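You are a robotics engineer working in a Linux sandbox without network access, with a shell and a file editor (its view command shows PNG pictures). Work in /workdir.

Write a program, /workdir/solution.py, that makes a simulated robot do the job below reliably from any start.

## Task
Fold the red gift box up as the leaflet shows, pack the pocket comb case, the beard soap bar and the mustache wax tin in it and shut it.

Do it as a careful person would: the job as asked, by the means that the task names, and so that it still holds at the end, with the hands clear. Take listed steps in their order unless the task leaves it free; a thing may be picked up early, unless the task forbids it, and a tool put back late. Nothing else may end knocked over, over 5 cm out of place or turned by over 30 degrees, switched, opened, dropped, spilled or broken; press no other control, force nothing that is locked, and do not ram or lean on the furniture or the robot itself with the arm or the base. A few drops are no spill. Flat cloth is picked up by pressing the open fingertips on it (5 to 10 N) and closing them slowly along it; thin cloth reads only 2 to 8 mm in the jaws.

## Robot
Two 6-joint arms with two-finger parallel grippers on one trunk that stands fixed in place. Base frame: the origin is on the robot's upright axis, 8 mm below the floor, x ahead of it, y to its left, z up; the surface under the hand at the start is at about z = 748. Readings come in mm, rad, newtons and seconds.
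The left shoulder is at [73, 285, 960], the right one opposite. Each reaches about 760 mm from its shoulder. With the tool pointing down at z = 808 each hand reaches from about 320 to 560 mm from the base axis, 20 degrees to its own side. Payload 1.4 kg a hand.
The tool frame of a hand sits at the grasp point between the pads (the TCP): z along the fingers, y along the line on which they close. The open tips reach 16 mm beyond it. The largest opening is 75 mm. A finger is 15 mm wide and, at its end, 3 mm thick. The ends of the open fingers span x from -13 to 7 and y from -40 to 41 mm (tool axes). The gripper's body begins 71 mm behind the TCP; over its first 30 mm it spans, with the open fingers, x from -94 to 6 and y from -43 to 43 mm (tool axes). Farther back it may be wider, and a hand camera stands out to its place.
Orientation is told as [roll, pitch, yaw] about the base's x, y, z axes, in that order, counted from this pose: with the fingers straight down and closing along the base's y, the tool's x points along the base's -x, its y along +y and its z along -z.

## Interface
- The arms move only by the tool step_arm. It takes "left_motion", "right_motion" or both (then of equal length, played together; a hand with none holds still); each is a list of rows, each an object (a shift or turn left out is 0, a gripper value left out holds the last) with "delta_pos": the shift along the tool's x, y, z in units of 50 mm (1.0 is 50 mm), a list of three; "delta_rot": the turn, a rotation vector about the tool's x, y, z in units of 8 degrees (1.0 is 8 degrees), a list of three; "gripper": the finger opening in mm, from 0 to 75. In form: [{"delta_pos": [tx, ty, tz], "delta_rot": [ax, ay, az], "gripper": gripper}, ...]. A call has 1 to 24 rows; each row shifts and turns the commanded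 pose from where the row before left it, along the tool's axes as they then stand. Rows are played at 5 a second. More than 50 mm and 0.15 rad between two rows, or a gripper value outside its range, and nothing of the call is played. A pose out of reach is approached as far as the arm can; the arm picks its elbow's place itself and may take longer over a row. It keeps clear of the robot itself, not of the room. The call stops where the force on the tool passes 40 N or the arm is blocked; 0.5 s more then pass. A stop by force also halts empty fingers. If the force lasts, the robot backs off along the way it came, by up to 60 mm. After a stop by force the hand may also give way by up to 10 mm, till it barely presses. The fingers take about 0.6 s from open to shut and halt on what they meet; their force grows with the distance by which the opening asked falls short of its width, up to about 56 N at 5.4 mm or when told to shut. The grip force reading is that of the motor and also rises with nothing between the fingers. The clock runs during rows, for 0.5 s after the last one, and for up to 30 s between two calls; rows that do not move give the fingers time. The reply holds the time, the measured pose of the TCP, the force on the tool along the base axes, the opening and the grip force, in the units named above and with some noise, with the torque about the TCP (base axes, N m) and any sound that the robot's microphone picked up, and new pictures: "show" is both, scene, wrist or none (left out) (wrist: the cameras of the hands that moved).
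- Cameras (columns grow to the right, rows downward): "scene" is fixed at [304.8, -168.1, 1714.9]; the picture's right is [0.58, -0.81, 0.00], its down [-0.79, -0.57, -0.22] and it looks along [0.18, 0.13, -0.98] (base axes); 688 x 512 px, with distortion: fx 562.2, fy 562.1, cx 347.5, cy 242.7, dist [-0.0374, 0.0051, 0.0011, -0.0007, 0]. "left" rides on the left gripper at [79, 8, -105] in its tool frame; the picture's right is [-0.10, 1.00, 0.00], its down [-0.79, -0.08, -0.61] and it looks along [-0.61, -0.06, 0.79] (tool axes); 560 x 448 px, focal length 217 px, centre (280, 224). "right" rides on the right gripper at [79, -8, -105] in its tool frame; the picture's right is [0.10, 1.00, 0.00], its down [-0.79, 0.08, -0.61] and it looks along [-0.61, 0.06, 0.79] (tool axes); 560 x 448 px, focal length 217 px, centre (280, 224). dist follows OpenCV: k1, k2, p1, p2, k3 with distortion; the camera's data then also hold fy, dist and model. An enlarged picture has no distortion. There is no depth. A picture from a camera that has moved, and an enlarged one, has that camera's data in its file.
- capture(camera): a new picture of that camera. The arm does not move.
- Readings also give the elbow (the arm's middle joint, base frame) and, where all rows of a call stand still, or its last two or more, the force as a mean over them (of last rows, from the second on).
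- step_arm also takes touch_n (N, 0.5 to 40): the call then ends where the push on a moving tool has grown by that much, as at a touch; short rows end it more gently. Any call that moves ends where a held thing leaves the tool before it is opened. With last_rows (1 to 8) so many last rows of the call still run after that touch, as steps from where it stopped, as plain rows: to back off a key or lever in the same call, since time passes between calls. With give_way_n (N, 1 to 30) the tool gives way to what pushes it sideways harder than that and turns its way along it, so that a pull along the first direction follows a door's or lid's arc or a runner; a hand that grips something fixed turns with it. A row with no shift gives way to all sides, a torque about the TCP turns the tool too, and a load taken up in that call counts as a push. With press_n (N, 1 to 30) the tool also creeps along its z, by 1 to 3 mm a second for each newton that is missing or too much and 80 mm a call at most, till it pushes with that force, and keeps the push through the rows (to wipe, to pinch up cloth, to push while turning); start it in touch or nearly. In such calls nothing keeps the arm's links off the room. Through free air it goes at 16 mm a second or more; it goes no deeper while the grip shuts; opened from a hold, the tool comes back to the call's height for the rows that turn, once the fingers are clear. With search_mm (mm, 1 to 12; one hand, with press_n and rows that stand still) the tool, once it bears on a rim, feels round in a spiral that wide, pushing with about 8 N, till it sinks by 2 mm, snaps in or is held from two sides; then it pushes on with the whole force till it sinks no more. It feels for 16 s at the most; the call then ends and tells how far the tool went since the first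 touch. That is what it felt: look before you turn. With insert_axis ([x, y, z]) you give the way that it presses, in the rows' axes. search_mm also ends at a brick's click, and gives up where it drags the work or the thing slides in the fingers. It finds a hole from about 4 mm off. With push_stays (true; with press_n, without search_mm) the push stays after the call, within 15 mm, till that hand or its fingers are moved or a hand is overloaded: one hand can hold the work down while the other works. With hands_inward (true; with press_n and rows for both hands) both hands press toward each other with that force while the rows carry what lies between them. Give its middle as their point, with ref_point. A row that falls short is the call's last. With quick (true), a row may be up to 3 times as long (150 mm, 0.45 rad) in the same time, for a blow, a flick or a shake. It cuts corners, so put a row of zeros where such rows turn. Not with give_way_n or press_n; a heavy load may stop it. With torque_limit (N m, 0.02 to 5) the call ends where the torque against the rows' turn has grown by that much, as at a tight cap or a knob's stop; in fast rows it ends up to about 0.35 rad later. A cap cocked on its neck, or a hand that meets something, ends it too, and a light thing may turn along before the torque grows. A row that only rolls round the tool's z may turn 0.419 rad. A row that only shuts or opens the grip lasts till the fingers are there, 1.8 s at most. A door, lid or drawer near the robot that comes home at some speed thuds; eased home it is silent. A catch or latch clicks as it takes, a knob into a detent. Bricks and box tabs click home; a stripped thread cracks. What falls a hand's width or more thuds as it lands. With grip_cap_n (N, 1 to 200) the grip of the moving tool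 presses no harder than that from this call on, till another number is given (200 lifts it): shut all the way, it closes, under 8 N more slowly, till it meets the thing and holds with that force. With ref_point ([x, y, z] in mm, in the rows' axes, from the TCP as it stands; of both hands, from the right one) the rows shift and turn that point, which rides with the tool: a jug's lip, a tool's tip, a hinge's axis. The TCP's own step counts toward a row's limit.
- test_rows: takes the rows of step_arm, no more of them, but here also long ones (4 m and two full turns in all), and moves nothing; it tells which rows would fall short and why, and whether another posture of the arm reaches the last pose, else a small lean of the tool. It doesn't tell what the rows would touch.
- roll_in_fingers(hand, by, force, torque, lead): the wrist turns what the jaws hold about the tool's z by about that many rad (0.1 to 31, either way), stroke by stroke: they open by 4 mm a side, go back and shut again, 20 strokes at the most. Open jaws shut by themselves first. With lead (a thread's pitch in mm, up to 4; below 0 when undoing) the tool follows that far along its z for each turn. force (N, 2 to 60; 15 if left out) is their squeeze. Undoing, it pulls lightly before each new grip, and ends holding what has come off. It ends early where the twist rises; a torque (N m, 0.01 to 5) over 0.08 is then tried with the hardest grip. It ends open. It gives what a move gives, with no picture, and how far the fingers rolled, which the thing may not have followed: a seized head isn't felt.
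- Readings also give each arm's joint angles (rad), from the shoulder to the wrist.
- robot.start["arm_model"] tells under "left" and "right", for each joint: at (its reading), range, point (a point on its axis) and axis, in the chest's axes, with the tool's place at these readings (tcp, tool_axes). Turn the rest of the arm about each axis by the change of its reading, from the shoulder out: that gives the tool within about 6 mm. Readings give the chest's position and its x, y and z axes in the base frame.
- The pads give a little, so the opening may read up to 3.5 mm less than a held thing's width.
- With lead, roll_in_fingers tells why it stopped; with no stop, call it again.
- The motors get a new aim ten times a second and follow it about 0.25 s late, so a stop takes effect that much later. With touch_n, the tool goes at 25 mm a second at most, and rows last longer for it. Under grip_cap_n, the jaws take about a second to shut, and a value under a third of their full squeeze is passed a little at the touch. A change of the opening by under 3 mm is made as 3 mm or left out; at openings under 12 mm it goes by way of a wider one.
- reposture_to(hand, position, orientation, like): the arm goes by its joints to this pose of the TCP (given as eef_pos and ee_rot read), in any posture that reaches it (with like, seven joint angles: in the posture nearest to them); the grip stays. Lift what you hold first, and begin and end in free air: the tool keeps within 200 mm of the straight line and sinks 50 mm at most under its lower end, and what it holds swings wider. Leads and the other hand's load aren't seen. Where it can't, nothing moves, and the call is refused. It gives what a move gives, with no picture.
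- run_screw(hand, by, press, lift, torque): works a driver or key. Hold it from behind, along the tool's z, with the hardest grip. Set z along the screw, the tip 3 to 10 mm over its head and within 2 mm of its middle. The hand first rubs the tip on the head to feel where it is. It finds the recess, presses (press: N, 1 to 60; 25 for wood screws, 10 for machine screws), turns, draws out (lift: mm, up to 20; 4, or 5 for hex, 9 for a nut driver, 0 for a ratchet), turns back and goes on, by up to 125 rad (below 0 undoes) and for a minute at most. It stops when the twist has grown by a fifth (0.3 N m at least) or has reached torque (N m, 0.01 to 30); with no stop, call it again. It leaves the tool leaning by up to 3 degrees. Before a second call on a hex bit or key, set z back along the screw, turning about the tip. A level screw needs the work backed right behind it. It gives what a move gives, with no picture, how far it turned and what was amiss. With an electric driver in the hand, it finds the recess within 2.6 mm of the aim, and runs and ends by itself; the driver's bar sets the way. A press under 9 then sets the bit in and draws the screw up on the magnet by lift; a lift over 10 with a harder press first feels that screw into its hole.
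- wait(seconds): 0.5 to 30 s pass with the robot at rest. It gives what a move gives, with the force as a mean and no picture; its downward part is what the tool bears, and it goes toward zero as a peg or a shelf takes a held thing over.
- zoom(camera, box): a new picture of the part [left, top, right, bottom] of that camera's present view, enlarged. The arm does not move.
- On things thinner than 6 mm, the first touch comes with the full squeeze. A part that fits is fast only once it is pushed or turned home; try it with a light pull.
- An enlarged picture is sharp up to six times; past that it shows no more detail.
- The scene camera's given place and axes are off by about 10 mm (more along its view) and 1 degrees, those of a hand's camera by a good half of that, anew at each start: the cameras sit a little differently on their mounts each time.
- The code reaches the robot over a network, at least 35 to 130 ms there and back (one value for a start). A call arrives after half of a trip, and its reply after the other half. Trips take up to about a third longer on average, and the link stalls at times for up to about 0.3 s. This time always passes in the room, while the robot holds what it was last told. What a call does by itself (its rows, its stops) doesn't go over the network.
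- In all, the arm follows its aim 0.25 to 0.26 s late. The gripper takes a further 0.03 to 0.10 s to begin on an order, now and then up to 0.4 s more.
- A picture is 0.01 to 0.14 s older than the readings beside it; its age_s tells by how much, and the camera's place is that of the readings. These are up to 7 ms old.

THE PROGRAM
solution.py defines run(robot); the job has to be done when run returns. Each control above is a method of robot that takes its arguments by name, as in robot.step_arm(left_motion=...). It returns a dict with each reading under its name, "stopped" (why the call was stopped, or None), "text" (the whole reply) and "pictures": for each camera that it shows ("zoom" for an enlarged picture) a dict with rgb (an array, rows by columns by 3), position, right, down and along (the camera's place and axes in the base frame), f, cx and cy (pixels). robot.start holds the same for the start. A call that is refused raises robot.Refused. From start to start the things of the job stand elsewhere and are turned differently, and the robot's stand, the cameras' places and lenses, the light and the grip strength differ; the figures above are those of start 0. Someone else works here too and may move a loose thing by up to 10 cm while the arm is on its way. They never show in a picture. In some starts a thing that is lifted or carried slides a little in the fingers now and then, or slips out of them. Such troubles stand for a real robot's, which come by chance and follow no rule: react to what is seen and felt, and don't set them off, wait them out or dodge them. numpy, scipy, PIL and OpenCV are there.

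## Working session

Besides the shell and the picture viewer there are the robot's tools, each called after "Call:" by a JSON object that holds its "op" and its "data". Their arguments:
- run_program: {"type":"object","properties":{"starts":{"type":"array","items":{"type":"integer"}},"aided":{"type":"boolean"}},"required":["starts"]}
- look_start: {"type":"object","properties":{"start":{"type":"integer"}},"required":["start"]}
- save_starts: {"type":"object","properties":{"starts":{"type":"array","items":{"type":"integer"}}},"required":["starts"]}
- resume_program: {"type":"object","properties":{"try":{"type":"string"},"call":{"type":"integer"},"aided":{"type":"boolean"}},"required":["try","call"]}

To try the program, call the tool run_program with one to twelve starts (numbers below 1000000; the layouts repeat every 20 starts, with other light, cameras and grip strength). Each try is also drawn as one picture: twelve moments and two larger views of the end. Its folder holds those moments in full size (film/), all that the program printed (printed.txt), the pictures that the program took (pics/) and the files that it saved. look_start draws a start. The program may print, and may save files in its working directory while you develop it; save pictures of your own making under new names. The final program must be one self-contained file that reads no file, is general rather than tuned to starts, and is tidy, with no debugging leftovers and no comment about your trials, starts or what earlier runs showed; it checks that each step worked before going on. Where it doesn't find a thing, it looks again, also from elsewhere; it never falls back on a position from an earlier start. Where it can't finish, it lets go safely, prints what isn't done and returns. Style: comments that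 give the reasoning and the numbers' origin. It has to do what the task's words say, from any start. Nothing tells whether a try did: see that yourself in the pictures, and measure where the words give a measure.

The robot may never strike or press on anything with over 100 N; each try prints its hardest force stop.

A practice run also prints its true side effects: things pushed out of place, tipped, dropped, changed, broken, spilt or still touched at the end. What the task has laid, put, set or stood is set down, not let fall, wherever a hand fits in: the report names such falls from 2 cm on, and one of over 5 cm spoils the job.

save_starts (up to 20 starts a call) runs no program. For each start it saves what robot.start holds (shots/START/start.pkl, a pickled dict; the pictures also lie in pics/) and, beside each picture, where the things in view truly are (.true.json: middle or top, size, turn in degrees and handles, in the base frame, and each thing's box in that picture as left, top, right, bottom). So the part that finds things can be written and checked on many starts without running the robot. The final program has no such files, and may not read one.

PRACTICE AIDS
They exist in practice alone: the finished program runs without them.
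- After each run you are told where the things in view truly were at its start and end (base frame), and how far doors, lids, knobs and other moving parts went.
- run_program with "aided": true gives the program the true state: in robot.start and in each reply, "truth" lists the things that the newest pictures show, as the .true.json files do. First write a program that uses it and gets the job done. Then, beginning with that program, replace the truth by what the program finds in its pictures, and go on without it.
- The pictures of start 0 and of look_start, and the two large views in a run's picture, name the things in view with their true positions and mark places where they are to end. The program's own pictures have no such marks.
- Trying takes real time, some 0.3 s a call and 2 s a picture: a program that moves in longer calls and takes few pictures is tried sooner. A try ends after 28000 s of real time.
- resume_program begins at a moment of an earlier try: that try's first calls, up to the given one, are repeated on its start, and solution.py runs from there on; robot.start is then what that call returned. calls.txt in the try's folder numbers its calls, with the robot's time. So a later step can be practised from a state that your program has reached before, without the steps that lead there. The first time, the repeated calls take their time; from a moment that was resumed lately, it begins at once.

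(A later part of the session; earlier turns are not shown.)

View /workdir/v/a.png

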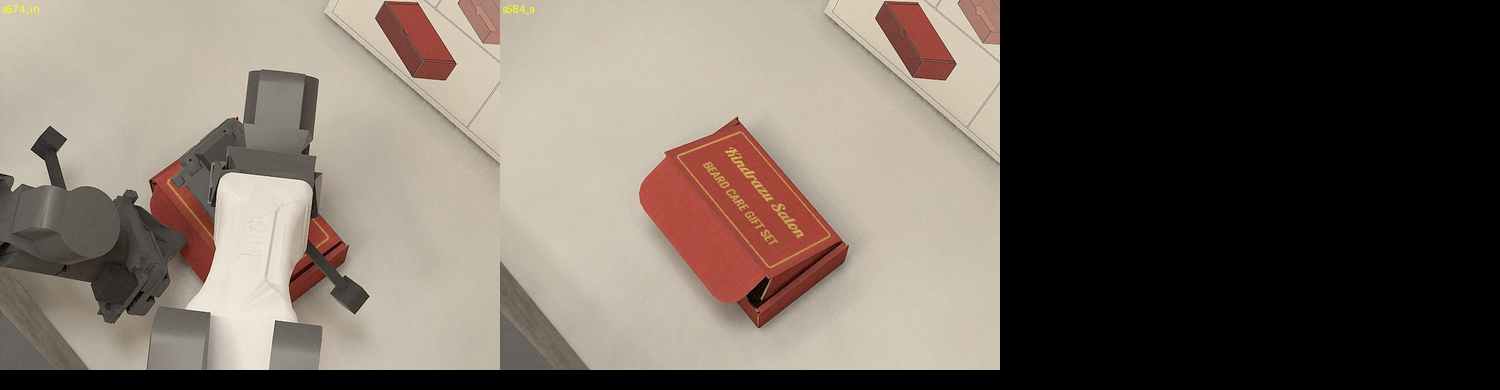

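```bash
cd /workdir/dev; wc -l *.py *.sh; cat mk.sh last.sh; cat arm.py x.py
```

```text
   98 arm.py
   23 body.py
   22 box.py
   62 cal1.py
   29 cal2.py
   33 cal3.py
   22 cal4.py
   30 cal5.py
   35 cal6.py
   22 cal7.py
   55 dry.py
   39 e1.py
   31 e2.py
   29 e3.py
   21 e4.py
    3 e5.py
   11 e6.py
   38 fast.py
    7 fine.py
   38 geo.py
   57 kin.py
   17 lay.py
   16 lv.py
   14 mont.py
   22 ovl.py
   13 p1.py
  281 prim.py
   14 r1.py
   24 r2.py
   13 r3.py
   24 r4.py
   13 r5.py
    7 r6.py
   15 r7.py
   10 r8.py
  131 see.py
   24 srch.py
   11 stiff.py
   11 t1.py
   17 top.py
   68 viz.py
    8 wr.py
   93 x.py
    1 last.sh
    1 mk.sh
 1553 total
cd /workdir/dev; cat kin.py arm.py x.py box.py see.py prim.py e5.py > ../solution.py; python3 dry.py "$@" 2>&1 | grep -v '^  File\|^    \|^Trace'
d=$(ls -d /workdir/runs/* | tail -1); echo $d; cat $d/o.txt; ls $d/s*.png >/dev/null 2>&1 && G=0.7 python3 /workdir/dev/mont.py ${1:-4} ${2:-400} $d/s*.png
import re
HANDS=('left','right')
TIP=pose(None,(-1,0,15.5))
SAG=np.radians([0,.05,.14,.4,.45,0]); PLAY=np.radians([.18,.06,.04,.04,.04,.02]); HANG=np.radians([0,0,0,.1,.12,.15])
LAG=np.radians([.2,.8,.6,.42,.4,.38])
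def app(T,X): return np.asarray(X,float)@T[:3,:3].T+T[:3,3]
KP=np.array([80,80,80,10,10,10.])
class Unreachable(Exception): pass
class Arm:
    def __init__(s,h,r):
        s.h=h; s.ch=Chain(r['arm_model'][h],(0,0,960)); s.aim=read_pose(r,h)
        s.off=np.zeros(6); s.base=np.eye(4); s.way=np.zeros(6); s.fr=np.c_[np.zeros(6),np.zeros(6),LAG]; s.cov=np.tile(np.diag(np.radians([.5,.05,.12])**2),(6,1,1)); s.read(r); s.g0=s.grav(s.q); s.goal=s.q.copy(); s.g=75; s.force=np.zeros(3); s.sent=75
    def read(s,r):
        s.q=s.ch.ik(read_pose(r,s.h),np.array(r[s.h+'_joint angles'])[REAL])[0]; s.F=np.array(r[s.h+'_wrist_force']); s.width=r[s.h+'_gripper_width']
    def grav(s,q):
        T,J,P=s.ch.fk(q,True); A=J[3:].T; tau=np.zeros(6)
        for k,c,m in [(1,(P[1]+P[2])/2,1.47),(2,(P[2]+P[3])/2,0.98),(3,(P[3]+P[4])/2,0.47),(4,(P[4]+P[5])/2,0.4),(5,app(T,[-40,0,-90.]),0.6)]:
            tau[:k+1]+=(A[:k+1]*np.cross(c-P[:k+1],[0,0,-9.81e-3*m])).sum(1)
        return tau
    def dq(s,q,way):
        g=s.grav(q); return s.off+SAG*g+HANG*np.tanh(g/.05)-PLAY*way
    def feat(s,q): return np.c_[np.ones(6),(s.grav(q)-s.g0)*[1,1,1,8,8,0],s.way]
    def learn(s,q0):
        f=s.feat(s.q); e=s.ch.ik(s.aim,s.q)[0]-s.q-(f*s.fr).sum(1)
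        for j in range(6):
            if abs(s.q[j]-q0[j])>.012 and .9<abs(s.way[j])<1.1:
                P=s.cov[j]; P[0,0]+=np.radians(.05)**2; k=P@f[j]/(f[j]@P@f[j]+np.radians(.2)**2); s.fr[j]+=k*e[j]; P-=np.outer(k,f[j]@P)
    def tip(s,q=None):
        q=s.q if q is None else q
        return s.base@s.ch.fk(q+s.dq(q,s.way))@TIP
    def solve(s,T,q=None):
        q=s.goal if q is None else q
        lim=s.ch.lim; s.ch.lim=lim+s.off[:,None]+[.03,-.03]
        qt,e=s.ch.ik(np.linalg.inv(s.base)@T@np.linalg.inv(TIP),q+s.off); s.ch.lim=lim
        if e>1: raise Unreachable(f'{s.h} {e:.1f} {np.round(qt,2)} {np.round(T[:3,3])}')
        return qt-s.dq(qt-s.off,s.way)
    def line(s,pts,step=25,turn=.12):
        out=[];A,FA,gA=s.tip(s.goal),s.force,s.g;q=s.goal
        for p in pts:
            B,FB,gB=p if isinstance(p,tuple) else (p,np.zeros(3),None)
            if gB is None: gB=gA
            n=max(1,int(np.ceil(max(np.linalg.norm(B[:3,3]-A[:3,3])/step,np.linalg.norm(logr(A[:3,:3].T@B[:3,:3]))/turn,np.linalg.norm(FB-FA)/3.01))))
            for i in range(n):
                t=(i+1)/n; q=s.solve(between(A,B,t),q); out.append((q,FA+t*(FB-FA),gA+t*(gB-gA)))
            A,FA,gA=B,FB,gB
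        return out
    def give(s,q,F):
        T,J,_=s.ch.fk(q+s.off,True); F=s.base[:3,:3].T@F
        return J.T@np.r_[F,np.cross(15.5*T[:3,2],F)]/1000/KP
    def swing(s,T):
        q=s.solve(T,s.ch.q0*[1,1,1,1,1,0]); n=1
        while True:
            Q=[s.goal+(q-s.goal)*i/n for i in range(n+1)]; F=[s.ch.fk(a) for a in Q]
            if all(np.linalg.norm(a[:3,3]-b[:3,3])<38 and np.linalg.norm(logr(a[:3,:3].T@b[:3,:3]))<.115 for a,b in zip(F,F[1:])): return [(a,np.zeros(3),s.g) for a in Q[1:]]
            n+=1+n//3
class Rig:
    def __init__(s,robot):
        s.robot=robot; s.r=robot.start; s.arm={h:Arm(h,s.r) for h in HANDS}; s.calls=0
    def play(s,paths,grip={},free=(),**kw):
        n=max([len(p) for p in paths.values()]+[1])
        paths={h:list(paths.get(h,[])) or [(s.arm[h].goal,s.arm[h].force,s.arm[h].g)] for h in set(paths)|set(grip)}
        q0={h:s.arm[h].q for h in HANDS}
        i=0
        while i<n:
            rows={}
            for h,p in paths.items():
                a=s.arm[h]; rows[h+'_motion']=R=[]
                for k in range(i,min(n,i+24)):
                    q,a.force,a.g=p[min(k,len(p)-1)]; a.g=grip.get(h,a.g); g=a.g if abs(a.g-a.sent)>=3 or (a.g!=a.sent and k>=len(p)-1) else None; a.sent=a.sent if g is None else g; d=q-a.goal; a.way=a.way+(np.sign(d)-a.way)*np.minimum(1,np.abs(d)/.004); a.goal=q
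                    T=a.ch.fk(q+(a.feat(q)*a.fr).sum(1)+a.give(q,a.force))
                    T=between(a.aim,T,min(1,49/(np.linalg.norm(T[:3,3]-a.aim[:3,3])+1e-9),.147/(np.linalg.norm(logr(a.aim[:3,:3].T@T[:3,:3]))+1e-9)))
                    R.append(row(a.aim,T,g)); a.aim=T
            s.r=r=s.robot.step_arm(**rows,**kw); s.calls+=1
            for a in s.arm.values(): a.read(r)
            pickle.dump((s.calls,{h:(a.ch.ik(a.aim,a.q)[0]-a.q,a.ch.fk(a.q,True)[1].T@np.r_[a.F/1000,r[h+'_wrist_torque']],a.q,a.goal) for h,a in s.arm.items()},r.get('truth')),open('jl.pkl','ab'))
            ex=[l for l in r['text'].split('\n') if not l.startswith(('left_','right_','time','chest','left joints','right joints','truth','stops so')) and 'mean' not in l]
            if ex and 'held thing' not in ex[0]: print('  !!',s.calls,ex)
            if r['stopped'] and 'held thing' in r['stopped']:
                for h,a in s.arm.items(): a.aim=read_pose(r,h); a.sent=a.width; paths.setdefault(h,[(a.goal,a.force,a.g)])
                i+=int(re.search(r'in row (\d+)',r['text'])[1]); n=max(n,i+1); continue
            if r['stopped'] or 'out of reach' in r['text']:
                for h in HANDS if r['stopped'] else paths:
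                    a=s.arm[h]; a.aim=read_pose(r,h); a.goal=a.q.copy(); a.force=np.zeros(3); a.sent=-9
                return False
            i+=24
        for h in free:
            s.arm[h].learn(q0[h])
        return True
    def settle(s,hs,tol=1.,n=4):
        for _ in range(n):
            hs=[h for h in hs if np.linalg.norm(s.err(h))>tol]
            if not hs: break
            for h in hs:
                a=s.arm[h]; e=a.goal-a.q; sg=np.sign(e)
                a.way=np.where(np.abs(e)<np.radians([.1,.15,.15,.2,.2,.4]),a.way,np.where(a.way*sg>.5,a.way+.7*e/a.fr[:,2],.8*sg))
            s.play({h:[] for h in hs})
    def err(s,h):
        a=s.arm[h]; return a.tip()[:3,3]-a.tip(a.goal)[:3,3]
# experiment helpers
import pickle,cv2,builtins
def print(*a): builtins.print(*a,file=open('o.txt','a'))
np.set_printoptions(suppress=True,precision=1,linewidth=200)
def ori(az,lean=0,to=0):
    """camera side toward az (deg, box frame); hand leans by lean toward azimuth to"""
    a,l,t=np.radians([az,lean,to])
    return rotv(l*np.array([-np.sin(t),np.cos(t),0]))@tool([0,0,-1],x=[np.cos(a),np.sin(a),0])
SH={'left':'L','right':'R','front':'f','back':'b','wall':'w','outer':'o','inner':'i','top':'t','ear':'e','lid':'l','wing':'g','tuck':'tk','flap':''}
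class Halt(Exception): pass
class X(Rig):
    G=np.eye(4)
    def __init__(s,robot):
        Rig.__init__(s,robot); s.sc=s.r['pictures']['scene']; s.fix=np.eye(4); s.B=flat(385,0,740,-90); s.ang={}
    def log(s,cam,pic):
        a=s.arm.get(cam); T=s.fix@given(pic) if a is None else a.tip()@getattr(a,'mount',np.eye(4))
        pickle.dump(dict(call=s.calls,cam=cam,pic={**pic,'rgb':cv2.imencode('.png',pic['rgb'])[1]},T=T,B=s.B,G=s.G,ang=dict(s.ang),truth=s.r.get('truth'),q={h:(b.q,b.way) for h,b in s.arm.items()}),open('views.pkl','ab'))
    def P(s,p,R): return s.B@pose(R,p)
    def W(s,p,R,F=(0,0,0),g=None,off=(0,0,0)): return (s.B@at(p,R,off),s.B[:3,:3]@F,g)
    def wait(s,t,tag=None):
        s.r=s.robot.wait(seconds=t); s.calls+=1
        for a in s.arm.values(): a.read(s.r)
        if tag: s.state(tag)
    def state(s,tag=''):
        o=[]
        for t in s.r.get('truth',[]):
            if t['name']=='red gift box': o.insert(0,'box%s y%d t%d'%(np.round(app(inv(s.B)@s.G,t['centre'])).astype(int),t['yaw'],t['tilt']))
        o+=[''.join(SH[w] for w in n.split())+'=%.0f'%v for n,v in angs(s).items() if abs(v)>1.9 and not any(w in n for w in getattr(s,'mute',()))]
        Bi=np.linalg.inv(s.B)
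        print(s.calls,tag,*['%s%s g%.0f F%s'%(h[0].upper(),(Bi@s.arm[h].tip())[:3,3],s.arm[h].width,np.round(Bi[:3,:3]@s.arm[h].F).astype(int)) for h in getattr(s,'hs',HANDS)],*o[:1],*sorted(o[1:]))
    def go(s,tag=None,step=25,turn=.12,free=False,grip={},swing=False,kw={},learn=False,**tg):
        s.hs=list(tg)
        paths={h:(s.arm[h].swing(T) if swing else s.arm[h].line(T if isinstance(T,list) else [T],step,turn)) for h,T in tg.items()}
        if not s.play(paths,grip,free=list(tg) if free or learn else (),**kw) and 'touch_n' not in kw: s.state('STOP'); s.snap('stop'); raise Halt
        if free: s.settle(list(tg))
        if tag is not None: s.state(tag)
    def snap(s,name,p=(0,30,30),w=130,hands=()):
        sc=s.sc;d=app(s.B,p)-sc['position']; z=d@sc['along']; u=sc['cx']+sc['f']*(d@sc['right'])/z; v=sc['cy']+sc['f']*(d@sc['down'])/z
        if w:
            s.r=r={**s.r,**s.robot.zoom(camera='scene',box=[int(u-w),int(v-w*.75),int(u+w),int(v+w*.75)])}; s.calls+=1
            cv2.imwrite(f's{s.calls:03d}_{name}.png',r['pictures']['zoom']['rgb'][...,::-1])
        for h in hands:
            r=s.robot.capture(camera=h); s.calls+=1; cv2.imwrite(f's{s.calls:03d}_{name}_{h}.png',r['pictures'][h]['rgb'][::-1,::-1,::-1])
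    def save(s,name):
        d=dict(s.__dict__); d.pop('robot'); d['arm']={h:{**a.__dict__,'ch':a.ch.__dict__} for h,a in s.arm.items()}; pickle.dump(d,open(name+'.pkl','wb')); print('saved',name,s.calls)
    @staticmethod
    def load(robot,f):
        s=X.__new__(X); s.__dict__=pickle.load(open(f,'rb')); s.robot=robot
        for h,d in list(s.arm.items()):
            a=Arm.__new__(Arm); a.__dict__=d; c=Chain.__new__(Chain); c.__dict__=d['ch']; a.ch=c; s.arm[h]=a
        return s
GEO=pickle.load(open('/workdir/dev/truthgeo.pkl','rb'))[0]
def trueB(x,gauge=False):
    X_=[];Y=[]
    for t in x.r['truth']:
        n=t['name'][13:]
        if t['name']=='red gift box': X_.append([0,0]);Y.append(t['centre'][:2]); yaw=t['yaw']; z=t['foot_top_z'][0]
        if n in ('front wall','back wall','left outer wall','right outer wall'): X_.append(GEO[n+':pivot']);Y.append(t['pivot'][:2])
    X_=np.array(X_);Y=np.array(Y);a=X_-X_.mean(0);b=Y-Y.mean(0)
    an=np.arctan2((a[:,0]*b[:,1]-a[:,1]*b[:,0]).sum()+3000*np.sin(np.radians(yaw)),(a*b).sum()+3000*np.cos(np.radians(yaw)));R=rotv([0,0,an])
    T=pose(R,np.r_[Y.mean(0)-R[:2,:2]@X_.mean(0),z if gauge else x.B[2,3]-x.G[2,3]])
    if gauge: x.G=x.B@inv(T); print('gauge',x.B[:3,3]-T[:3,3],np.degrees(logr(x.G[:3,:3])))
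    x.B=x.G@T

def at(p,R,off=(0,0,0)):
    return pose(R,np.asarray(p,float)-R@np.asarray(off,float))
def hz(x,h,name,y=0,w=50):
    k=1 if h=='left' else -1
    d=np.array([0,y,16.])-[79,8*k,-105]; z=d@[-.61,-.06*k,.79]; u=280+217*(d@[-.1*k,1,0])/z; v=224+217*(d@[-.79,-.08*k,-.61])/z
    r=x.robot.zoom(camera=h,box=[int(u-w),int(v-w*.75),int(u+w),int(v+w*.75)]); x.calls+=1
    cv2.imwrite(f's{x.calls:03d}_{name}.png',r['pictures']['zoom']['rgb'][::-1,::-1,::-1])
def rd(ax,deg): return rotv(unit(ax)*np.radians(deg))
def up(x):
    for a in x.arm.values(): a.force=np.zeros(3); a.g=a.sent=a.width
def angs(x):
    T={t['name'][13:]:t for t in x.r.get('truth',[]) if 'now' in t}; A={n:t['now'] for n,t in T.items()}
    def tilt(n):
        a=x.B[:3,:3].T@T[n]['axis']*(1 if 'left' in n else -1); return np.degrees(np.arctan2(a[2],a[1]))
    for n in T:
        if 'back ear' in n: A.setdefault('back wall',tilt(n))
        if 'front ear' in n: A.setdefault('front wall',-tilt(n))
    for n in T:
        if 'wing' in n and 'back wall' in A: A.setdefault('lid',(tilt(n)+90)%360-90-A['back wall'])
    return A
def hzp(x,h,name,p,w=50):
    k=1 if h=='left' else -1
    d=app(inv(x.arm[h].tip()@inv(TIP))@x.B,p)-[79,8*k,-105]; z=d@[-.61,-.06*k,.79]; u=280+217*(d@[-.1*k,1,0])/z; v=224+217*(d@[-.79,-.08*k,-.61])/z
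    u=np.clip(u,w,560-w); v=np.clip(v,w,448-w)
    r=x.robot.zoom(camera=h,box=[int(u-w),int(v-w*.75),int(u+w),int(v+w*.75)]); x.calls+=1
    cv2.imwrite(f's{x.calls:03d}_{name}.png',r['pictures']['zoom']['rgb'][::-1,::-1,::-1])
def rejoin(x,calls):
    x.r=x.robot.start; x.calls=calls
    for h,a in x.arm.items(): a.read(x.r); a.aim=read_pose(x.r,h); a.goal=a.q.copy(); a.force=np.zeros(3); a.sent=-9; a.g=a.width
```

```bash
cd /workdir/dev; cat prim.py; cat e5.py
```

```text
def O(lean,rock=0,yaw=0): return rd([0,0,1],yaw+1e-9)@rd([0,1,0],lean+1e-9)@rd([1,0,0],-rock+1e-9)@ori(270)
def look(x):
    x.r={**x.r,**x.robot.capture(camera='scene')}; x.calls+=1; trueB(x)
def drag(x,goal,p0=(125,10),n=6):
    P=x.P; W=x.W; G=pose(rd([0,0,1],goal[2]),[goal[0],goal[1],x.B[2,3]])
    for k in range(n):
        D=np.linalg.inv(x.B)@G; d=D[:3,3]; an=np.degrees(logr(D[:3,:3])[2])
        if np.linalg.norm(d)<12 and abs(an)<4: break
        Rw={h:x.B[:3,:3].T@rd([0,0,1],-90)@R for h,R in zip(HANDS,(ori(200,20,190),ori(340,20,350)))}; p={'left':np.array([-p0[0],p0[1],4.]),'right':np.array([p0[0],p0[1],4.])}
        if k==0: x.go(swing=True,grip=dict(left=0,right=0),**{h:P(p[h]+[0,0,30],Rw[h]) for h in HANDS})
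        x.go(free=True,**{h:P(p[h]+[0,0,6],Rw[h]) for h in HANDS})
        N=8
        pt=lambda h,t:rd([0,0,1],an*t+1e-9)@p[h]+t*d
        x.go('drag',step=10,**{h:[W(p[h],Rw[h],(0,0,-N))]*2+[W(pt(h,t),Rw[h],.5*N*unit(pt(h,t+.01)-pt(h,t))+[0,0,-N]) for t in (.05,.25,.5,.75,1,1,1)]+[W(pt(h,1),Rw[h],[0,0,-N]),W(pt(h,1)+[0,0,20],Rw[h])] for h in HANDS})
        look(x)
MY=np.diag([1,-1,1.])
def OE(nu,k,lean,rock=0,yaw=0):
    R=O(lean,rock,yaw); return rd([0,0,1],nu+1e-9)@(R if k>0 else MY@R@MY)
def hold(x,h,p,R,N=12,swing=False,g=0):
    a=x.arm[h]; T=np.linalg.inv(x.B)@a.tip(a.goal); p=np.r_[p,3.]
    if a.force[2]<-1: x.go(**{h:[x.W(T[:3,3],T[:3,:3]),x.W(T[:3,3]+[0,0,25],T[:3,:3])]})
    x.go(swing=swing,grip={h:g},**{h:x.P(p+[0,0,25],R)}); x.go(free=True,**{h:x.P(p+[0,0,7],R)})
    x.go(step=4,**{h:[x.W(p,R,(0,0,-3))]*3+[x.W(p,R,(0,0,-N))]})
def pop(x,h,name,E,nu,k,L,N=6,ws=(8,18,28,38),g=50,lean=6,rock=-20,step=11,t=6,again=False):
    a=x.arm[h]; Z=rd([0,0,1],nu+1e-9); E=np.r_[E,0.]; off=(6*-np.sign(rock),-k*g/2,0); R=OE(nu,k,lean,rock,4*np.sign(rock)); D=4; o=[]; Bi=np.linalg.inv(x.B@pose(Z,E))
    h2=HANDS[h=='left']; b=x.arm[h2]; HT=b.tip(b.goal); F0=b.force.copy(); HF=lambda n:(HT,F0+x.B[:3,:3]@Z@[n*.7,0,0],None)
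    Q=lambda u,z,F=(0,0,0),R=R:x.W(E+Z@[u,0,z],R,Z@F,g,off)
    def note(): o.extend([app(Bi@a.tip(),off)[::2],'%.0f'%angs(x).get(name,-9)])
    if not again: x.go(swing=True,grip={h:g},**{h:Q(8,40)[0]})
    x.go(free=True,kw=dict(show='wrist'),**{h:[Q(4,6)]})
    x.go(step=2,**{h:[Q(3,0,(0,0,-1))]+[Q(3,0,(0,0,-2.5))]+[Q(3,0,(0,0,-D))]*2+[Q(0,0,(-min(N,4)-.6*D,0,-D))]*2+[Q(0,0,(-N,0,-D))],h2:[HF(0)]*7+[HF(4)]*3+[HF(N)]}); note()
    pts=[]
    for w in ws:
        c,s=np.cos(np.radians(w)),np.sin(np.radians(w)); pts.append(Q(L*c-L,L*s,(-N*c,0,-N*s*.8)))
    x.go(step=step,**{h:pts}); note()
    x.wait(t,'held'); x.go(**{h:[Q(L*c-L,L*s*.8),Q(10,L*s*.7),Q(10,25)],h2:HF(0)}); note()
    print(name,N,'|',*o)
_d=np.arange(0,74,3.); _S=np.array([(0,-6,6,0,3),(30,-33,7,1.2,10),(57,-57,7,2.5,21),(73,-90,7,3,29)])
FING=np.array([[np.interp(d,_S[:,0],_S[:,1])*(1-t)+7*t,np.interp(d,_S[:,0],_S[:,j]),-d] for d in _d for j in (3,4) for t in np.linspace(0,1,12)])
def hull(g=0,which=(1,-1)): return np.vstack([(FING+[0,g/2,0])*[1,s,1] for s in which])
def touch(x,name,p,R,gap=0,g=0,which=(1,-1),off=(0,0,0),side=-1):
    """tip pose (box frame) at blank point p of a panel, backed off along its normal till the fingers just touch its outer (side=-1) face"""
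    T=fold(x.ang)[name]; Rp=T[:3,:3].T@R; H=(hull(g,which)-off)@Rp.T+np.r_[p,1.]; poly=np.array(PANELS[name][3],'f')
    ins=np.array([cv2.pointPolygonTest(poly,(float(a),float(b)),False)>=0 for a,b in H[:,:2]])
    d=(side*(H[ins,2]-1)).min()
    return at(app(T,np.r_[p,1+side*(1+gap-d)]),R,off)
MX=np.diag([-1,1,1.])
def mir(k,R): return R if k>0 else MX@R@MY
def lift(x,h,dz=30,d=(0,0)):
    a=x.arm[h]; T=np.linalg.inv(x.B)@a.tip(a.goal)
    x.go(**{h:[x.W(T[:3,3],T[:3,:3]),x.W(T[:3,3]+[*d,dz],T[:3,:3])]})
def raise_back(x):
    P=x.P; W=x.W; S=dict(show='both')
    def G(t,w=None,d=26,g=None):
        w=np.interp(t,[0,60],[38,15]) if w is None else w
        x.ang={'back':t,'right wing':w}
        return (x.B@fold(x.ang)['right wing']@pose(rd([0,0,1],8)@O(90),[80+d,180,1]),np.zeros(3),g)
    x.go('out',right=[P([150,180,55],O(30,-5)),G(0,d=62,g=30)],free=True)
    x.go(step=8,right=[G(0,d=26)],free=True)
    x.go('grip',right=[G(0,d=26,g=0)]*6,kw=dict(grip_cap_n=12))
    x.go('t76',step=15,right=[G(t) for t in (10,20,30,40,50,60,68,76)],kw=S)
    x.wait(8)
    x.go('rel',step=15,right=[G(64,17),G(52,17),G(42,17),G(42,17,g=30),G(42,17),G(42,17,80)],kw=S); x.ang={'back':30,'right wing':28}
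def over_back(x,top=156,N=7):
    W=x.W; S=dict(show='both')
    def A(t,u=None,f=0,r=None):
        x.ang.update({'back':min(150,max(30,t)),'lid':0}); c,s=np.cos(np.radians(t)),np.sin(np.radians(t))
        R=O(np.interp(t,[25,60,100,150],[72,70,55,40]),np.interp(t,[50,100,130],[-20,-5,0]) if r is None else np.interp(t,[80,130],[14,0])); r=r or np.interp(t,[85,125],[92,48])
        return W([u or np.interp(t,[28,90],[80,68]),56+r*c+4*s,r*s-4*c],R,f*np.array([0,-s,c]),0,(3,0,0))
    x.go(swing=True,right=A(30,180)[0],grip=dict(right=0)); x.go('in',right=A(30))
    x.go('t',step=12,right=[A(t,f=np.interp(t,[60,100,138,top],[0,1.5,2,N])) for t in np.linspace(35,top,15)],kw=S)
    x.wait(10)
    x.go('rel',step=15,right=[A(t,r=48) for t in (145,130,115,100,85)]+[A(85,180,r=48)],kw=S); x.ang.update(back=92,lid=1)
def iron(x,w0=28,w1=-12):
    S=dict(show='both')
    def G(w,d=14,g=None,b=95,l=1):
        x.ang.update({'right wing':w,'back':b,'lid':l})
        return (x.B@fold(x.ang)['right wing']@pose(rd([0,0,1],40)@O(90),[80+d,160+.5*d,1]),np.zeros(3),g)
    x.go(swing=True,right=G(w0,90)[0],grip=dict(right=35)); x.go('on',right=[G(w0)],free=True)
    x.go('grip',right=[G(w0,g=0)]*6+[G(w,b=100) for w in np.linspace(w0,w1,5)],kw=dict(grip_cap_n=25,**S)); x.wait(5)
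    x.go('off',right=[G(0,b=98),G(0,g=30),G(0),G(0,80)],kw=S)
def over_front(x,w0,top=156,N=7):
    P=x.P; W=x.W; S=dict(show='both'); R=OE(270,-1,15,-32)
    def Fw(t,f=0,d=0):
        x.ang['front']=t; c,s=np.cos(np.radians(t)),np.sin(np.radians(t)); l=np.radians(max(t,70))
        return W([62,-56-57.4*c+12*np.cos(l)-4*np.sin(l)-d,57.4*s-12*np.sin(l)-4*np.cos(l)],R,(0,f*s,f*c),0)
    x.go(right=[P([60,-130,50],R),Fw(w0,0,22),Fw(w0,0,10)],free=True,grip=dict(right=0))
    x.go('f',step=8,right=[Fw(t,np.interp(t,[138,top],[2.5,N])) for t in np.linspace(w0+2,top,13)],kw=S)
    x.wait(10)
    x.go('rel',step=10,right=[Fw(t) for t in (140,125,110,95,80)]+[W([80,-90,100],R)],kw=S); x.ang['front']=88
EARK={'back':((265,55,355),(258,56,346),(244,58,333),(220,58,315)),'front':((349,44,330),(349,45,335),(352,45,336),(374,43,364))}
def ear(x,h,n,top=158,rest=6,t0=-22):
    k=1 if h=='right' else -1; P=x.P; S=dict(show='both'); sh=lambda T,d:pose(None,x.B[:3,:3]@d)@T
    s=1 if n=='back' else -1; name=f'{h} {n} ear'; x.ang[n]=92
    def E(t,gap=0,f=1,tt=None):
        tt=t if tt is None else tt
        x.ang[name]=t; T=touch(x,name,(k*(86+np.interp(tt,[0,158],[39,44])),s*(56+np.interp(tt,[0,158],[12,9]))),mir(k,ori(*[np.interp(t,[-22,40,95,158],c) for c in zip(*EARK[n])])),gap)
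        return (x.B@T,x.B[:3,:3]@fold(x.ang)[name][:3,2]*f*(gap==0),0)
    T=E(t0,9)[0]
    x.go(swing=True,grip={h:0},**{h:sh(T,[45*k,0,20])})
    x.go('at',free=True,**{h:[sh(T,[30*k,0,0]),T]})
    x.go(n+'mid',step=10,kw=S,**{h:[E(u) for u in np.linspace(t0,90,7)[1:]]})
    x.go(n+'top',step=10,kw=S,**{h:[E(u) for u in np.linspace(90,top,5)[1:]]})
    x.wait(rest,'held'); e=.65*top-5
    pts=[E(u,np.interp(u,[e,top],[2,0]),0,top) for u in np.linspace(top,e,5)[1:]]+[E(e,12,0,top)]
    x.go('rel',step=10,kw=S,**{h:pts+[sh(pts[-1][0],[60*k,0,20])]}); x.ang[name]=92
def fear(x,h,top=156,rest=6,t0=-22):
    k=1 if h=='right' else -1; S=dict(show='both'); sh=lambda T,d:pose(None,x.B[:3,:3]@d)@T
    name=f'{h} front ear'; x.ang['front']=92
    def E(t,gap=0,f=1,two=True):
        x.ang[name]=t; az=np.interp(t,[40,90],[352,360])
        R=mir(k,ori(az,44,az+np.interp(t,[100,125],[0,3])) if two else ori(np.interp(t,[40,95],[349,354]),45,np.interp(t,[-22,95],[330,340])))
        T=touch(x,name,(k*(86+np.interp(t,[0,158],[40,43])),-56-12),R,gap,which=(-k,))
        g=0 if not two else 50 if t<100 else min(50,T[1,3]+57+np.interp(t,[100,130],[5,0]))
        return (x.B@T@pose(None,(0,k*g/2,0)),x.B[:3,:3]@fold(x.ang)[name][:3,2]*f*(gap==0)*np.interp(t,[100,140],[1,.3]),g)
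    T=E(t0,9,two=False)[0]
    x.go(swing=True,grip={h:0},**{h:sh(T,[45*k,0,25])})
    x.go('at',free=True,step=12,**{h:[sh(T,[30*k,0,3]),T]})
    x.go('one',step=10,kw=S,**{h:[E(u,two=False) for u in np.linspace(t0,95,7)[1:]]})
    x.go('re',step=10,kw=S,**{h:[E(u,3,0,False) for u in (75,55)]+[E(42,8,0,False),E(42,8),E(42,8),E(42,8)]})
    x.go('mid',step=10,kw=S,**{h:[E(u) for u in (60,80,100)]})
    x.go('top',step=4,kw=S,**{h:[E(u) for u in np.linspace(100,top,7)[1:]]})
    x.wait(rest,'held'); e=.65*top-5
    pts=[E(u,np.interp(u,[e,top],[2,0]),0) for u in np.linspace(top,e,5)[1:]]+[E(e,12)]
    x.go('rel',step=6,kw=S,**{h:pts+[sh(pts[-1][0],[60*k,0,20])]}); x.ang[name]=92
def side2(x,h,rock=-33,v0=-5,d0=13,G=19,first=True):
    k=1 if h=='right' else -1; S=dict(show='both')
    def panel(o,t,i):
        x.ang.update({h+' outer':o,h+' top':t,h+' inner':i}); return fold(x.ang)[h+' inner']
    def push(o,t,i,d,g,f=1.,back=0):
        I=panel(o,t,i); R=mir(k,O(np.interp(o+t+i,[32,100,140],[8,25,35]),rock))
        if d>40 and o+t+i<80: p=app(I,[k*206.8,v0,0]); off=(0,g/2+5,-(56-d))
        else: p=app(I,[k*(151+d),v0,-2]); off=(0,g/2+1.5,-1)
        return x.W(p+[k*back,0,0],R,I[:3,2]*f*(back==0),g,np.array(off)*[1,k,1])
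    def die(u,z,lam,g,F=(0,0)): return x.W([k*u,v0,z],mir(k,O(lam,rock)),(k*F[0],0,F[1]),g,(0,k*g/2,0))
    if first:
        x.go('near',free=True,grip={h:70},**{h:[pose(None,(0,0,25))@push(0,8,24,44,70,back=20)[0],push(0,8,24,44,70,back=10)]})
        x.go('up',step=8,kw=S,**{h:[push(*a,44,70,1.5) for a in [(0,8,24),(0,12,33),(0,15,45),(8,18,52),(20,18,52),(35,18,52),(50,18,52),(65,18,52),(78,18,52),(87,18,52)]]})
        x.wait(5)
        x.go('rel',step=10,kw=S,**{h:[push(75,14,42,44,70,0),push(60,10,32,44,70,0),push(50,8,28,44,70,back=8),push(48,8,31,d0,G,back=12)]},free=True); return
def latch(x,h,rock=-33,v0=-5,lam=-4):
    k=1 if h=='right' else -1; S=dict(show='both')
    def jaw(z,lam,g,F=(0,0),sq=0): return x.W([k*89.5,v0,z],mir(k,O(lam,rock)),(k*F[0],0,F[1]),g-sq,(0,-k*g/2,0))
    x.go('f',step=3,turn=.05,kw=S,**{h:[jaw(19,0,30),jaw(18,lam,25)]})
    for g in (20,15,10): x.go(None,step=2,turn=.05,kw={**S,'grip_cap_n':18},**{h:[jaw(18,lam,g)]*3})
    x.go('sq',kw={**S,'grip_cap_n':18},**{h:[jaw(18,lam,6,sq=6)]*4+[jaw(18,0,6,sq=6)]*2})
    x.go('c2',kw={**S,'grip_cap_n':3},**{h:[jaw(18,0,6,sq=6)]*5})
    for z in (11,6): x.go('dn',step=.7,kw=S,**{h:[jaw(z,0,6,(0,-7),6)]*4})
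    x.go('open',kw=S,**{h:[jaw(12,0,6,sq=6)]+[jaw(12,0,6,sq=-14)]*4}); x.go('up',**{h:[jaw(85,0,6,sq=-14)]})
def sidepops(x,h):
    k=1 if h=='right' else -1; nu=0 if k>0 else 180
    pop(x,h,h+' inner wall',(k*206.8,-15),nu,k,58,ws=(10,20,40),rock=-32)
    pop(x,h,h+' inner wall',(k*206.8,-15),nu,k,58,N=4,ws=(20,40,60,80),again=True,rock=-32)
def tophold(x,h,N=10,v0=-10,u0=70,rock=-20):
    k=1 if h=='right' else -1; R=mir(k,O(72,rock)); Q=lambda z,n=0,u=u0:x.W([k*u,v0,z],R,(0,0,-n),0)
    x.go(grip={h:0},**{h:[Q(90,u=110)]}); x.go(free=True,**{h:[Q(68)]})
    x.go('th',step=4,**{h:[Q(60,3)]*3+[Q(60,N)]})
def coin(x,h,v0=-10,N=22):
    k=1 if h=='right' else -1; S=dict(show='wrist'); M=np.array([k,1,1.]); R=mir(k,O(76,-10))
    def push(o,t,i,F=(0,0),back=0,d=24):
        x.ang.update({h+' outer':o,h+' top':t,h+' inner':i}); p=app(fold(x.ang)[h+' inner'],[k*(151+d),v0,-1])
        return x.W(p+[k*back,0,0],R,(-k*F[0],0,-F[1]),0,(3,-k*2,0))
    x.go(grip={h:0},**{h:[push(46,8,33,back=25)]}); x.go(free=True,**{h:[push(46,8,33,back=10)]})
    x.go('up2',step=6,kw=S,**{h:[push(o,8,33,(.6,0)) for o in (46,60,70,80,88)]})
    x.go('flat',step=4,kw=S,**{h:[push(90,15,50,(1.5,1.5)),push(90,20,70,(1.5,3))]})
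    for n in (10,15,20,25): x.go('n%d'%n,step=4,kw=S,**{h:[push(90,20,70,(3,n))]*2})
    x.wait(5,'w')
    x.go('rel',step=6,kw=S,**{h:[push(90,20,70,(1,2)),push(88,20,40),push(70,20,40),push(50,20,40),push(50,20,30,back=20)]})
def roll(x,h,rock=-33,v0=-5):
    k=1 if h=='right' else -1; S=dict(show='wrist'); M=np.array([k,1,1.])
    def panel(o,t,i):
        x.ang.update({h+' outer':o,h+' top':t,h+' inner':i}); return fold(x.ang)[h+' inner']
    def pinch(o,t,i,d,r,F=(-.5,0),gap=0):
        I=panel(o,t,i); a=app(I,[k*(151+d),v0,-gap]); b=app(fold(x.ang)[h+' outer'],[k*(88.3+r),v0,0]); e=(b-a)*M
        return x.W((a+b)/2,mir(k,O(np.degrees(np.arctan2(-e[2],e[0])),rock)),(k*F[0],0,F[1]),np.clip(np.linalg.norm(e),0,75),(4,0,0))
    def rear(o,back=0):
        panel(o,50,38); return x.W(app(fold(x.ang)[h+' outer'],[k*(88.3+34),v0,0])+[k*back,0,0],mir(k,O(np.interp(o,[50,90],[55,40]),rock)),(-k*1.*(back==0),0,0),66,(4,-k*33,0))
    x.go(free=True,**{h:[pose(None,(0,0,25))@rear(48,35)[0],rear(48,10)]},grip={h:66})
    x.go('up3',step=6,kw={**S,'grip_cap_n':200},**{h:[rear(o) for o in (50,60,70,80,89)]})
    for a in ((55,40,40,34),(68,48,40,32),(80,56,40,28),(86,62,42,22)): x.go('q',step=3,turn=.05,kw=S,**{h:[pinch(89,*a,F=(-1,-.7))]*3})
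    panel(90,90,90); latch(x,h,rock,v0)
def via(x,h,R,g=0,p=(215,-40,105)):
    k=1 if h=='right' else -1; a=x.arm[h]; T=inv(x.B)@a.tip(a.goal); p=np.multiply(p,(k,1,1))
    x.go(**{h:[x.P([p[0],T[1,3],p[2]],T[:3,:3])]}); x.go(swing=True,grip={h:g},**{h:x.P(p,R)})
def basehold(x,h):
    k=1 if h=='right' else -1; R=mir(-k,ori(171,28,198))
    via(x,h,R); x.go(**{h:x.P([k*60,-14,70],R)}); hold(x,h,(k*36,-7),R,12)
def baseoff(x,h):
    k=1 if h=='right' else -1; lift(x,h,72,(k*30,-7))
ITEMS={'comb':('pocket comb case',(105,34,16)),'soap':('beard soap bar',(72,46,19)),'tin':('mustache wax tin',(51,51,18))}
def item_true(x,n):
    t=[t for t in x.r['truth'] if t['name']==ITEMS[n][0]][0]
    return x.G@flat(*t['centre'][:2],t['foot_top_z'][0],t['yaw'])
def margin(a,T):
    try: q=a.solve(T,a.ch.q0*[1,1,1,1,1,0])
    except Unreachable: return -1
    return np.degrees(np.minimum(q-a.ch.lim[:,0],a.ch.lim[:,1]-q).min())
def raised(T,dz): return pose(None,(0,0,dz))@T
def grasp(x,h,n,I,rocks):
    best=(-1e9,None); a=x.arm[h]
    for turn in (range(0,360,30) if n=='tin' else (0,180)):
        for i,rock in enumerate(rocks):
            G=pose(ori(0,rock,0),(0,0,4+6*abs(np.sin(np.radians(rock))))); T=I@flat(0,0,0,turn+1e-9)@G
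            m=min(margin(a,T),margin(a,raised(T,80)))
            if m>4 and min(m,15)-4*i>best[0]: best=(min(m,15)-4*i,T,G)
    return best[1:]
def pack(x,n):
    h='left' if n=='tin' else 'right'; k=1 if h=='right' else -1; a=x.arm[h]; S=dict(show='both'); L,Wd,H=ITEMS[n][1]
    look(x); I=item_true(x,n); T,G=grasp(x,h,n,I,(37,) if n=='tin' else (10,0,20,30,40))
    x.go(swing=True,grip={h:70},**{h:raised(T,80)}); x.go(free=True,kw=S,**{h:raised(T,35)})
    x.go(free=True,step=8,**{h:raised(T,8)}); x.go('at',step=2,kw=S,**{h:T})
    shut(x,h,12); x.state('grip')
    x.go('lift',step=15,kw=S,**{h:raised(T,80)})
    D={'comb':at((8,-12,2),rd([1,0,0],10),(0,-17,0)),'soap':at((28,2,2),rd([1,0,0],19),(0,-23,0)),'tin':at((-15,17,2),rd([0,1,0],13)@rd([0,0,1],270),(0,25,0))}[n]
    T=x.B@D@G; sh=lambda u,v,z:pose(None,x.B[:3,:3]@[u,v,z])@T
    x.go(swing=True,**{h:sh(k*170,-40,78)})
    x.go('over',free=True,kw=S,**{h:[sh(0,-30,78),sh(0,-4,70)]})
    x.go('low',free=True,step=10,kw=S,**{h:sh(0,0,12)})
    x.go('dn',step=2,kw=S,**{h:[(T,np.array([0,0,-2.]),None)]*2})
    x.go('open',kw={'grip_cap_n':200,**S},**{h:[(T,np.zeros(3),Wd+7)]*4})
    x.go('up',step=10,kw=S,**{h:[sh(0,0,28)]})
    if n=='comb':
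        Q=lambda v,z:x.W((7,v,z),rd([1,0,0],np.interp(v,[0,35],[12,22]))@ori(0,15,0),g=0)
        x.go(free=True,grip={h:0},step=8,**{h:[Q(20,32)]*3+[Q(35,30),Q(35,10)]})
        x.go('shove',step=5,kw=S,**{h:[Q(2,10),Q(7,10),Q(8,40)]})
    x.go(grip={h:0},**{h:[sh(0,-4,70),sh(0,-30,78),sh(k*170,-40,78)]})
    park(x,[h]); x.snap(n,w=90)
def shut(x,h,cap):
    a=x.arm[h]
    for _ in range(6):
        w=a.width; x.play({h:[(a.goal,a.force,0)]*4},grip_cap_n=cap)
        if w-a.width<1: break
def moved(x,T,d): return pose(None,x.B[:3,:3]@d)@(T[0] if isinstance(T,tuple) else T)
def wing(x,h,top=158):
    k=1 if h=='right' else -1; o=HANDS[k<0]; S=dict(show='both'); name=h+' wing'; x.ang.update({'lid':0,'tuck':0})
    G=lambda u,z,g=None,N=0:x.W((k*u,55,z),mir(k,ori(180,24,180)),(0,0,-N),g)
    def E(t,gap=0,f=1.):
        x.ang[name]=t; R=mir(k,ori(np.interp(t,[0,155],[360,348]),50,np.interp(t,[0,155],[362,330])))
        return (x.B@touch(x,name,(k*119,188),R,gap),x.B[:3,:3]@fold(x.ang)[name][:3,2]*f*(gap==0),0)
    x.go(swing=True,grip={o:50,h:0},**{o:G(-150,215)[0],h:moved(x,E(0,15),(k*70,0,20))})
    x.go('on',free=True,kw=S,**{o:[G(-70,205),G(-10,203)],h:[E(0,12)]}); x.go('g',kw={'grip_cap_n':200},**{o:[G(-10,203,0)]*5+[G(-10,203,0,4)]})
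    for seg in ((0,20,45),(70,95),(115,135,top)): x.go('w',step=8,kw=S,**{h:[E(t) for t in seg]})
    x.wait(6,'held'); e=.65*top-5
    x.go('rel',step=8,kw=S,**{h:[E(t,np.interp(t,[e,top],[2,0]),0) for t in np.linspace(top,e,5)[1:]]+[E(e,15)]})
    x.go('off',kw=S,**{o:[G(-10,203),G(-10,203,40),G(-10,203),G(-10,203),G(-70,205),G(-150,215)],h:[moved(x,E(e,15),(k*90,0,20))]})
def tuck(x,top=132):
    S=dict(show='both'); x.ang.update({'lid':0})
    def G(t,d=10,g=4,l=0):
        x.ang.update(tuck=t-l,lid=l); return (x.B@fold(x.ang)['tuck']@at((0,223.7+d,1),rd([0,0,1],np.interp(t,[20,80],[65,90]))@O(90)),np.zeros(3),g)
    def T(t,gap=0,f=2,tt=None):
        x.ang.update(tuck=t,lid=0); R=rd([1,0,0],np.interp(t if tt is None else tt,[60,150],[5,20]))@ori(360,25,0)
        return (x.B@touch(x,'tuck',(0,223.7+41),R,gap),np.array([0,0,-f*(gap==0)]),0)
    x.go(swing=True,grip=dict(right=40),right=moved(x,G(0,75),(140,-30,0)))
    x.go('on',free=True,kw=S,right=[G(0,68,40),G(0,10,40)])
    x.go('slot',kw=S,right=[G(0)]*3+[G(t,l=-t/9) for t in (15,30,45,60,75,86)]); x.wait(6,'held')
    x.go('out',kw=S,right=[G(70,l=-4),G(58),G(58,g=30),G(58,75,30)])
    x.go('at',free=True,kw=S,grip=dict(right=0),right=[moved(x,G(58,75),(0,10,25)),T(55,25),T(55,10)])
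    for seg in ((55,70,85),(100,115,top)): x.go('t',step=8,kw=S,right=[T(t) for t in seg])
    x.wait(7,'held'); e=.65*top-5
    x.go('rel',step=8,kw=S,right=[T(t,0,0,top) for t in np.linspace(top,e,5)[1:]]+[T(e,15,0,top)])
def close(x):
    S=dict(show='both')
    def Ld(l,gap=0,F=(0,0),s=55):
        x.ang['lid']=l; R=rd([1,0,0],np.interp(l,[0,45,90],[-6,0,5])+1e-9)@ori(360,np.interp(l,[0,60],[45,30]),0)
        return (x.B@touch(x,'lid',(-5,114.3+s),R,gap),x.B[:3,:3]@[0,-F[0],-F[1]],0)
    def T(l,t,gap=0,f=1.):
        x.ang.update(tuck=t,lid=l); R=rd([1,0,0],40)@ori(180,30,180)
        return (x.B@touch(x,'tuck',(-15,223.7+32),R,gap),x.B[:3,:3]@fold(x.ang)['tuck'][:3,2]*f*(gap==0),0)
    x.ang['tuck']=78
    x.go('at',free=True,right=[raised(Ld(0,8,s=88)[0],45),Ld(0,8,s=88)])
    x.go('l',step=8,kw=S,right=[Ld(l,0,(2,1),88) for l in (0,15,30,42,50)]); x.wait(3)
    x.go('re',step=10,kw=S,right=[Ld(35,s=88),Ld(25,8,s=88),Ld(25,8)])
    x.go('l',step=6,kw=S,right=[Ld(25),Ld(40,0,(2,2)),Ld(53,0,(1,3.5))])
    lift(x,'left',10,(-60,-10)); x.go(swing=True,left=moved(x,T(53,78,20),(-110,-10,0))); look(x); x.state('look')
    x.go('at',free=True,left=[T(53,78,15)])
    for seg in (((53,80),(53,100),(53,116)),((62,116),),((69,112),),((73,102),)): x.go('c',step=6,kw=S,left=[T(*a) for a in seg],right=[Ld(a[0],0,(1,3)) for a in seg])
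    x.snap('in'); x.go('off',kw=S,left=[T(73,102,15),moved(x,T(73,102,15),(-100,0,40))],right=[Ld(73,0,(0,3))])
    for l,f in ((80,3),(90,4),(90,8),(90,14)):
        x.go('p',step=4,kw=S,right=[Ld(l,0,(0,f))]*3)
        if x.err('right')[2]<-9: break
    x.wait(8,'w'); x.go('up',step=8,kw=S,right=[Ld(90),Ld(90,60)]); x.wait(10); x.state('end')
def run(robot):
    x=X.load(robot,'/workdir/runs/089_start2/b.pkl')
    lift(x,'left',15); look(x); tophold(x,'left',14,-46,73,-18); close(x); park(x); x.snap('a'); x.state()
```

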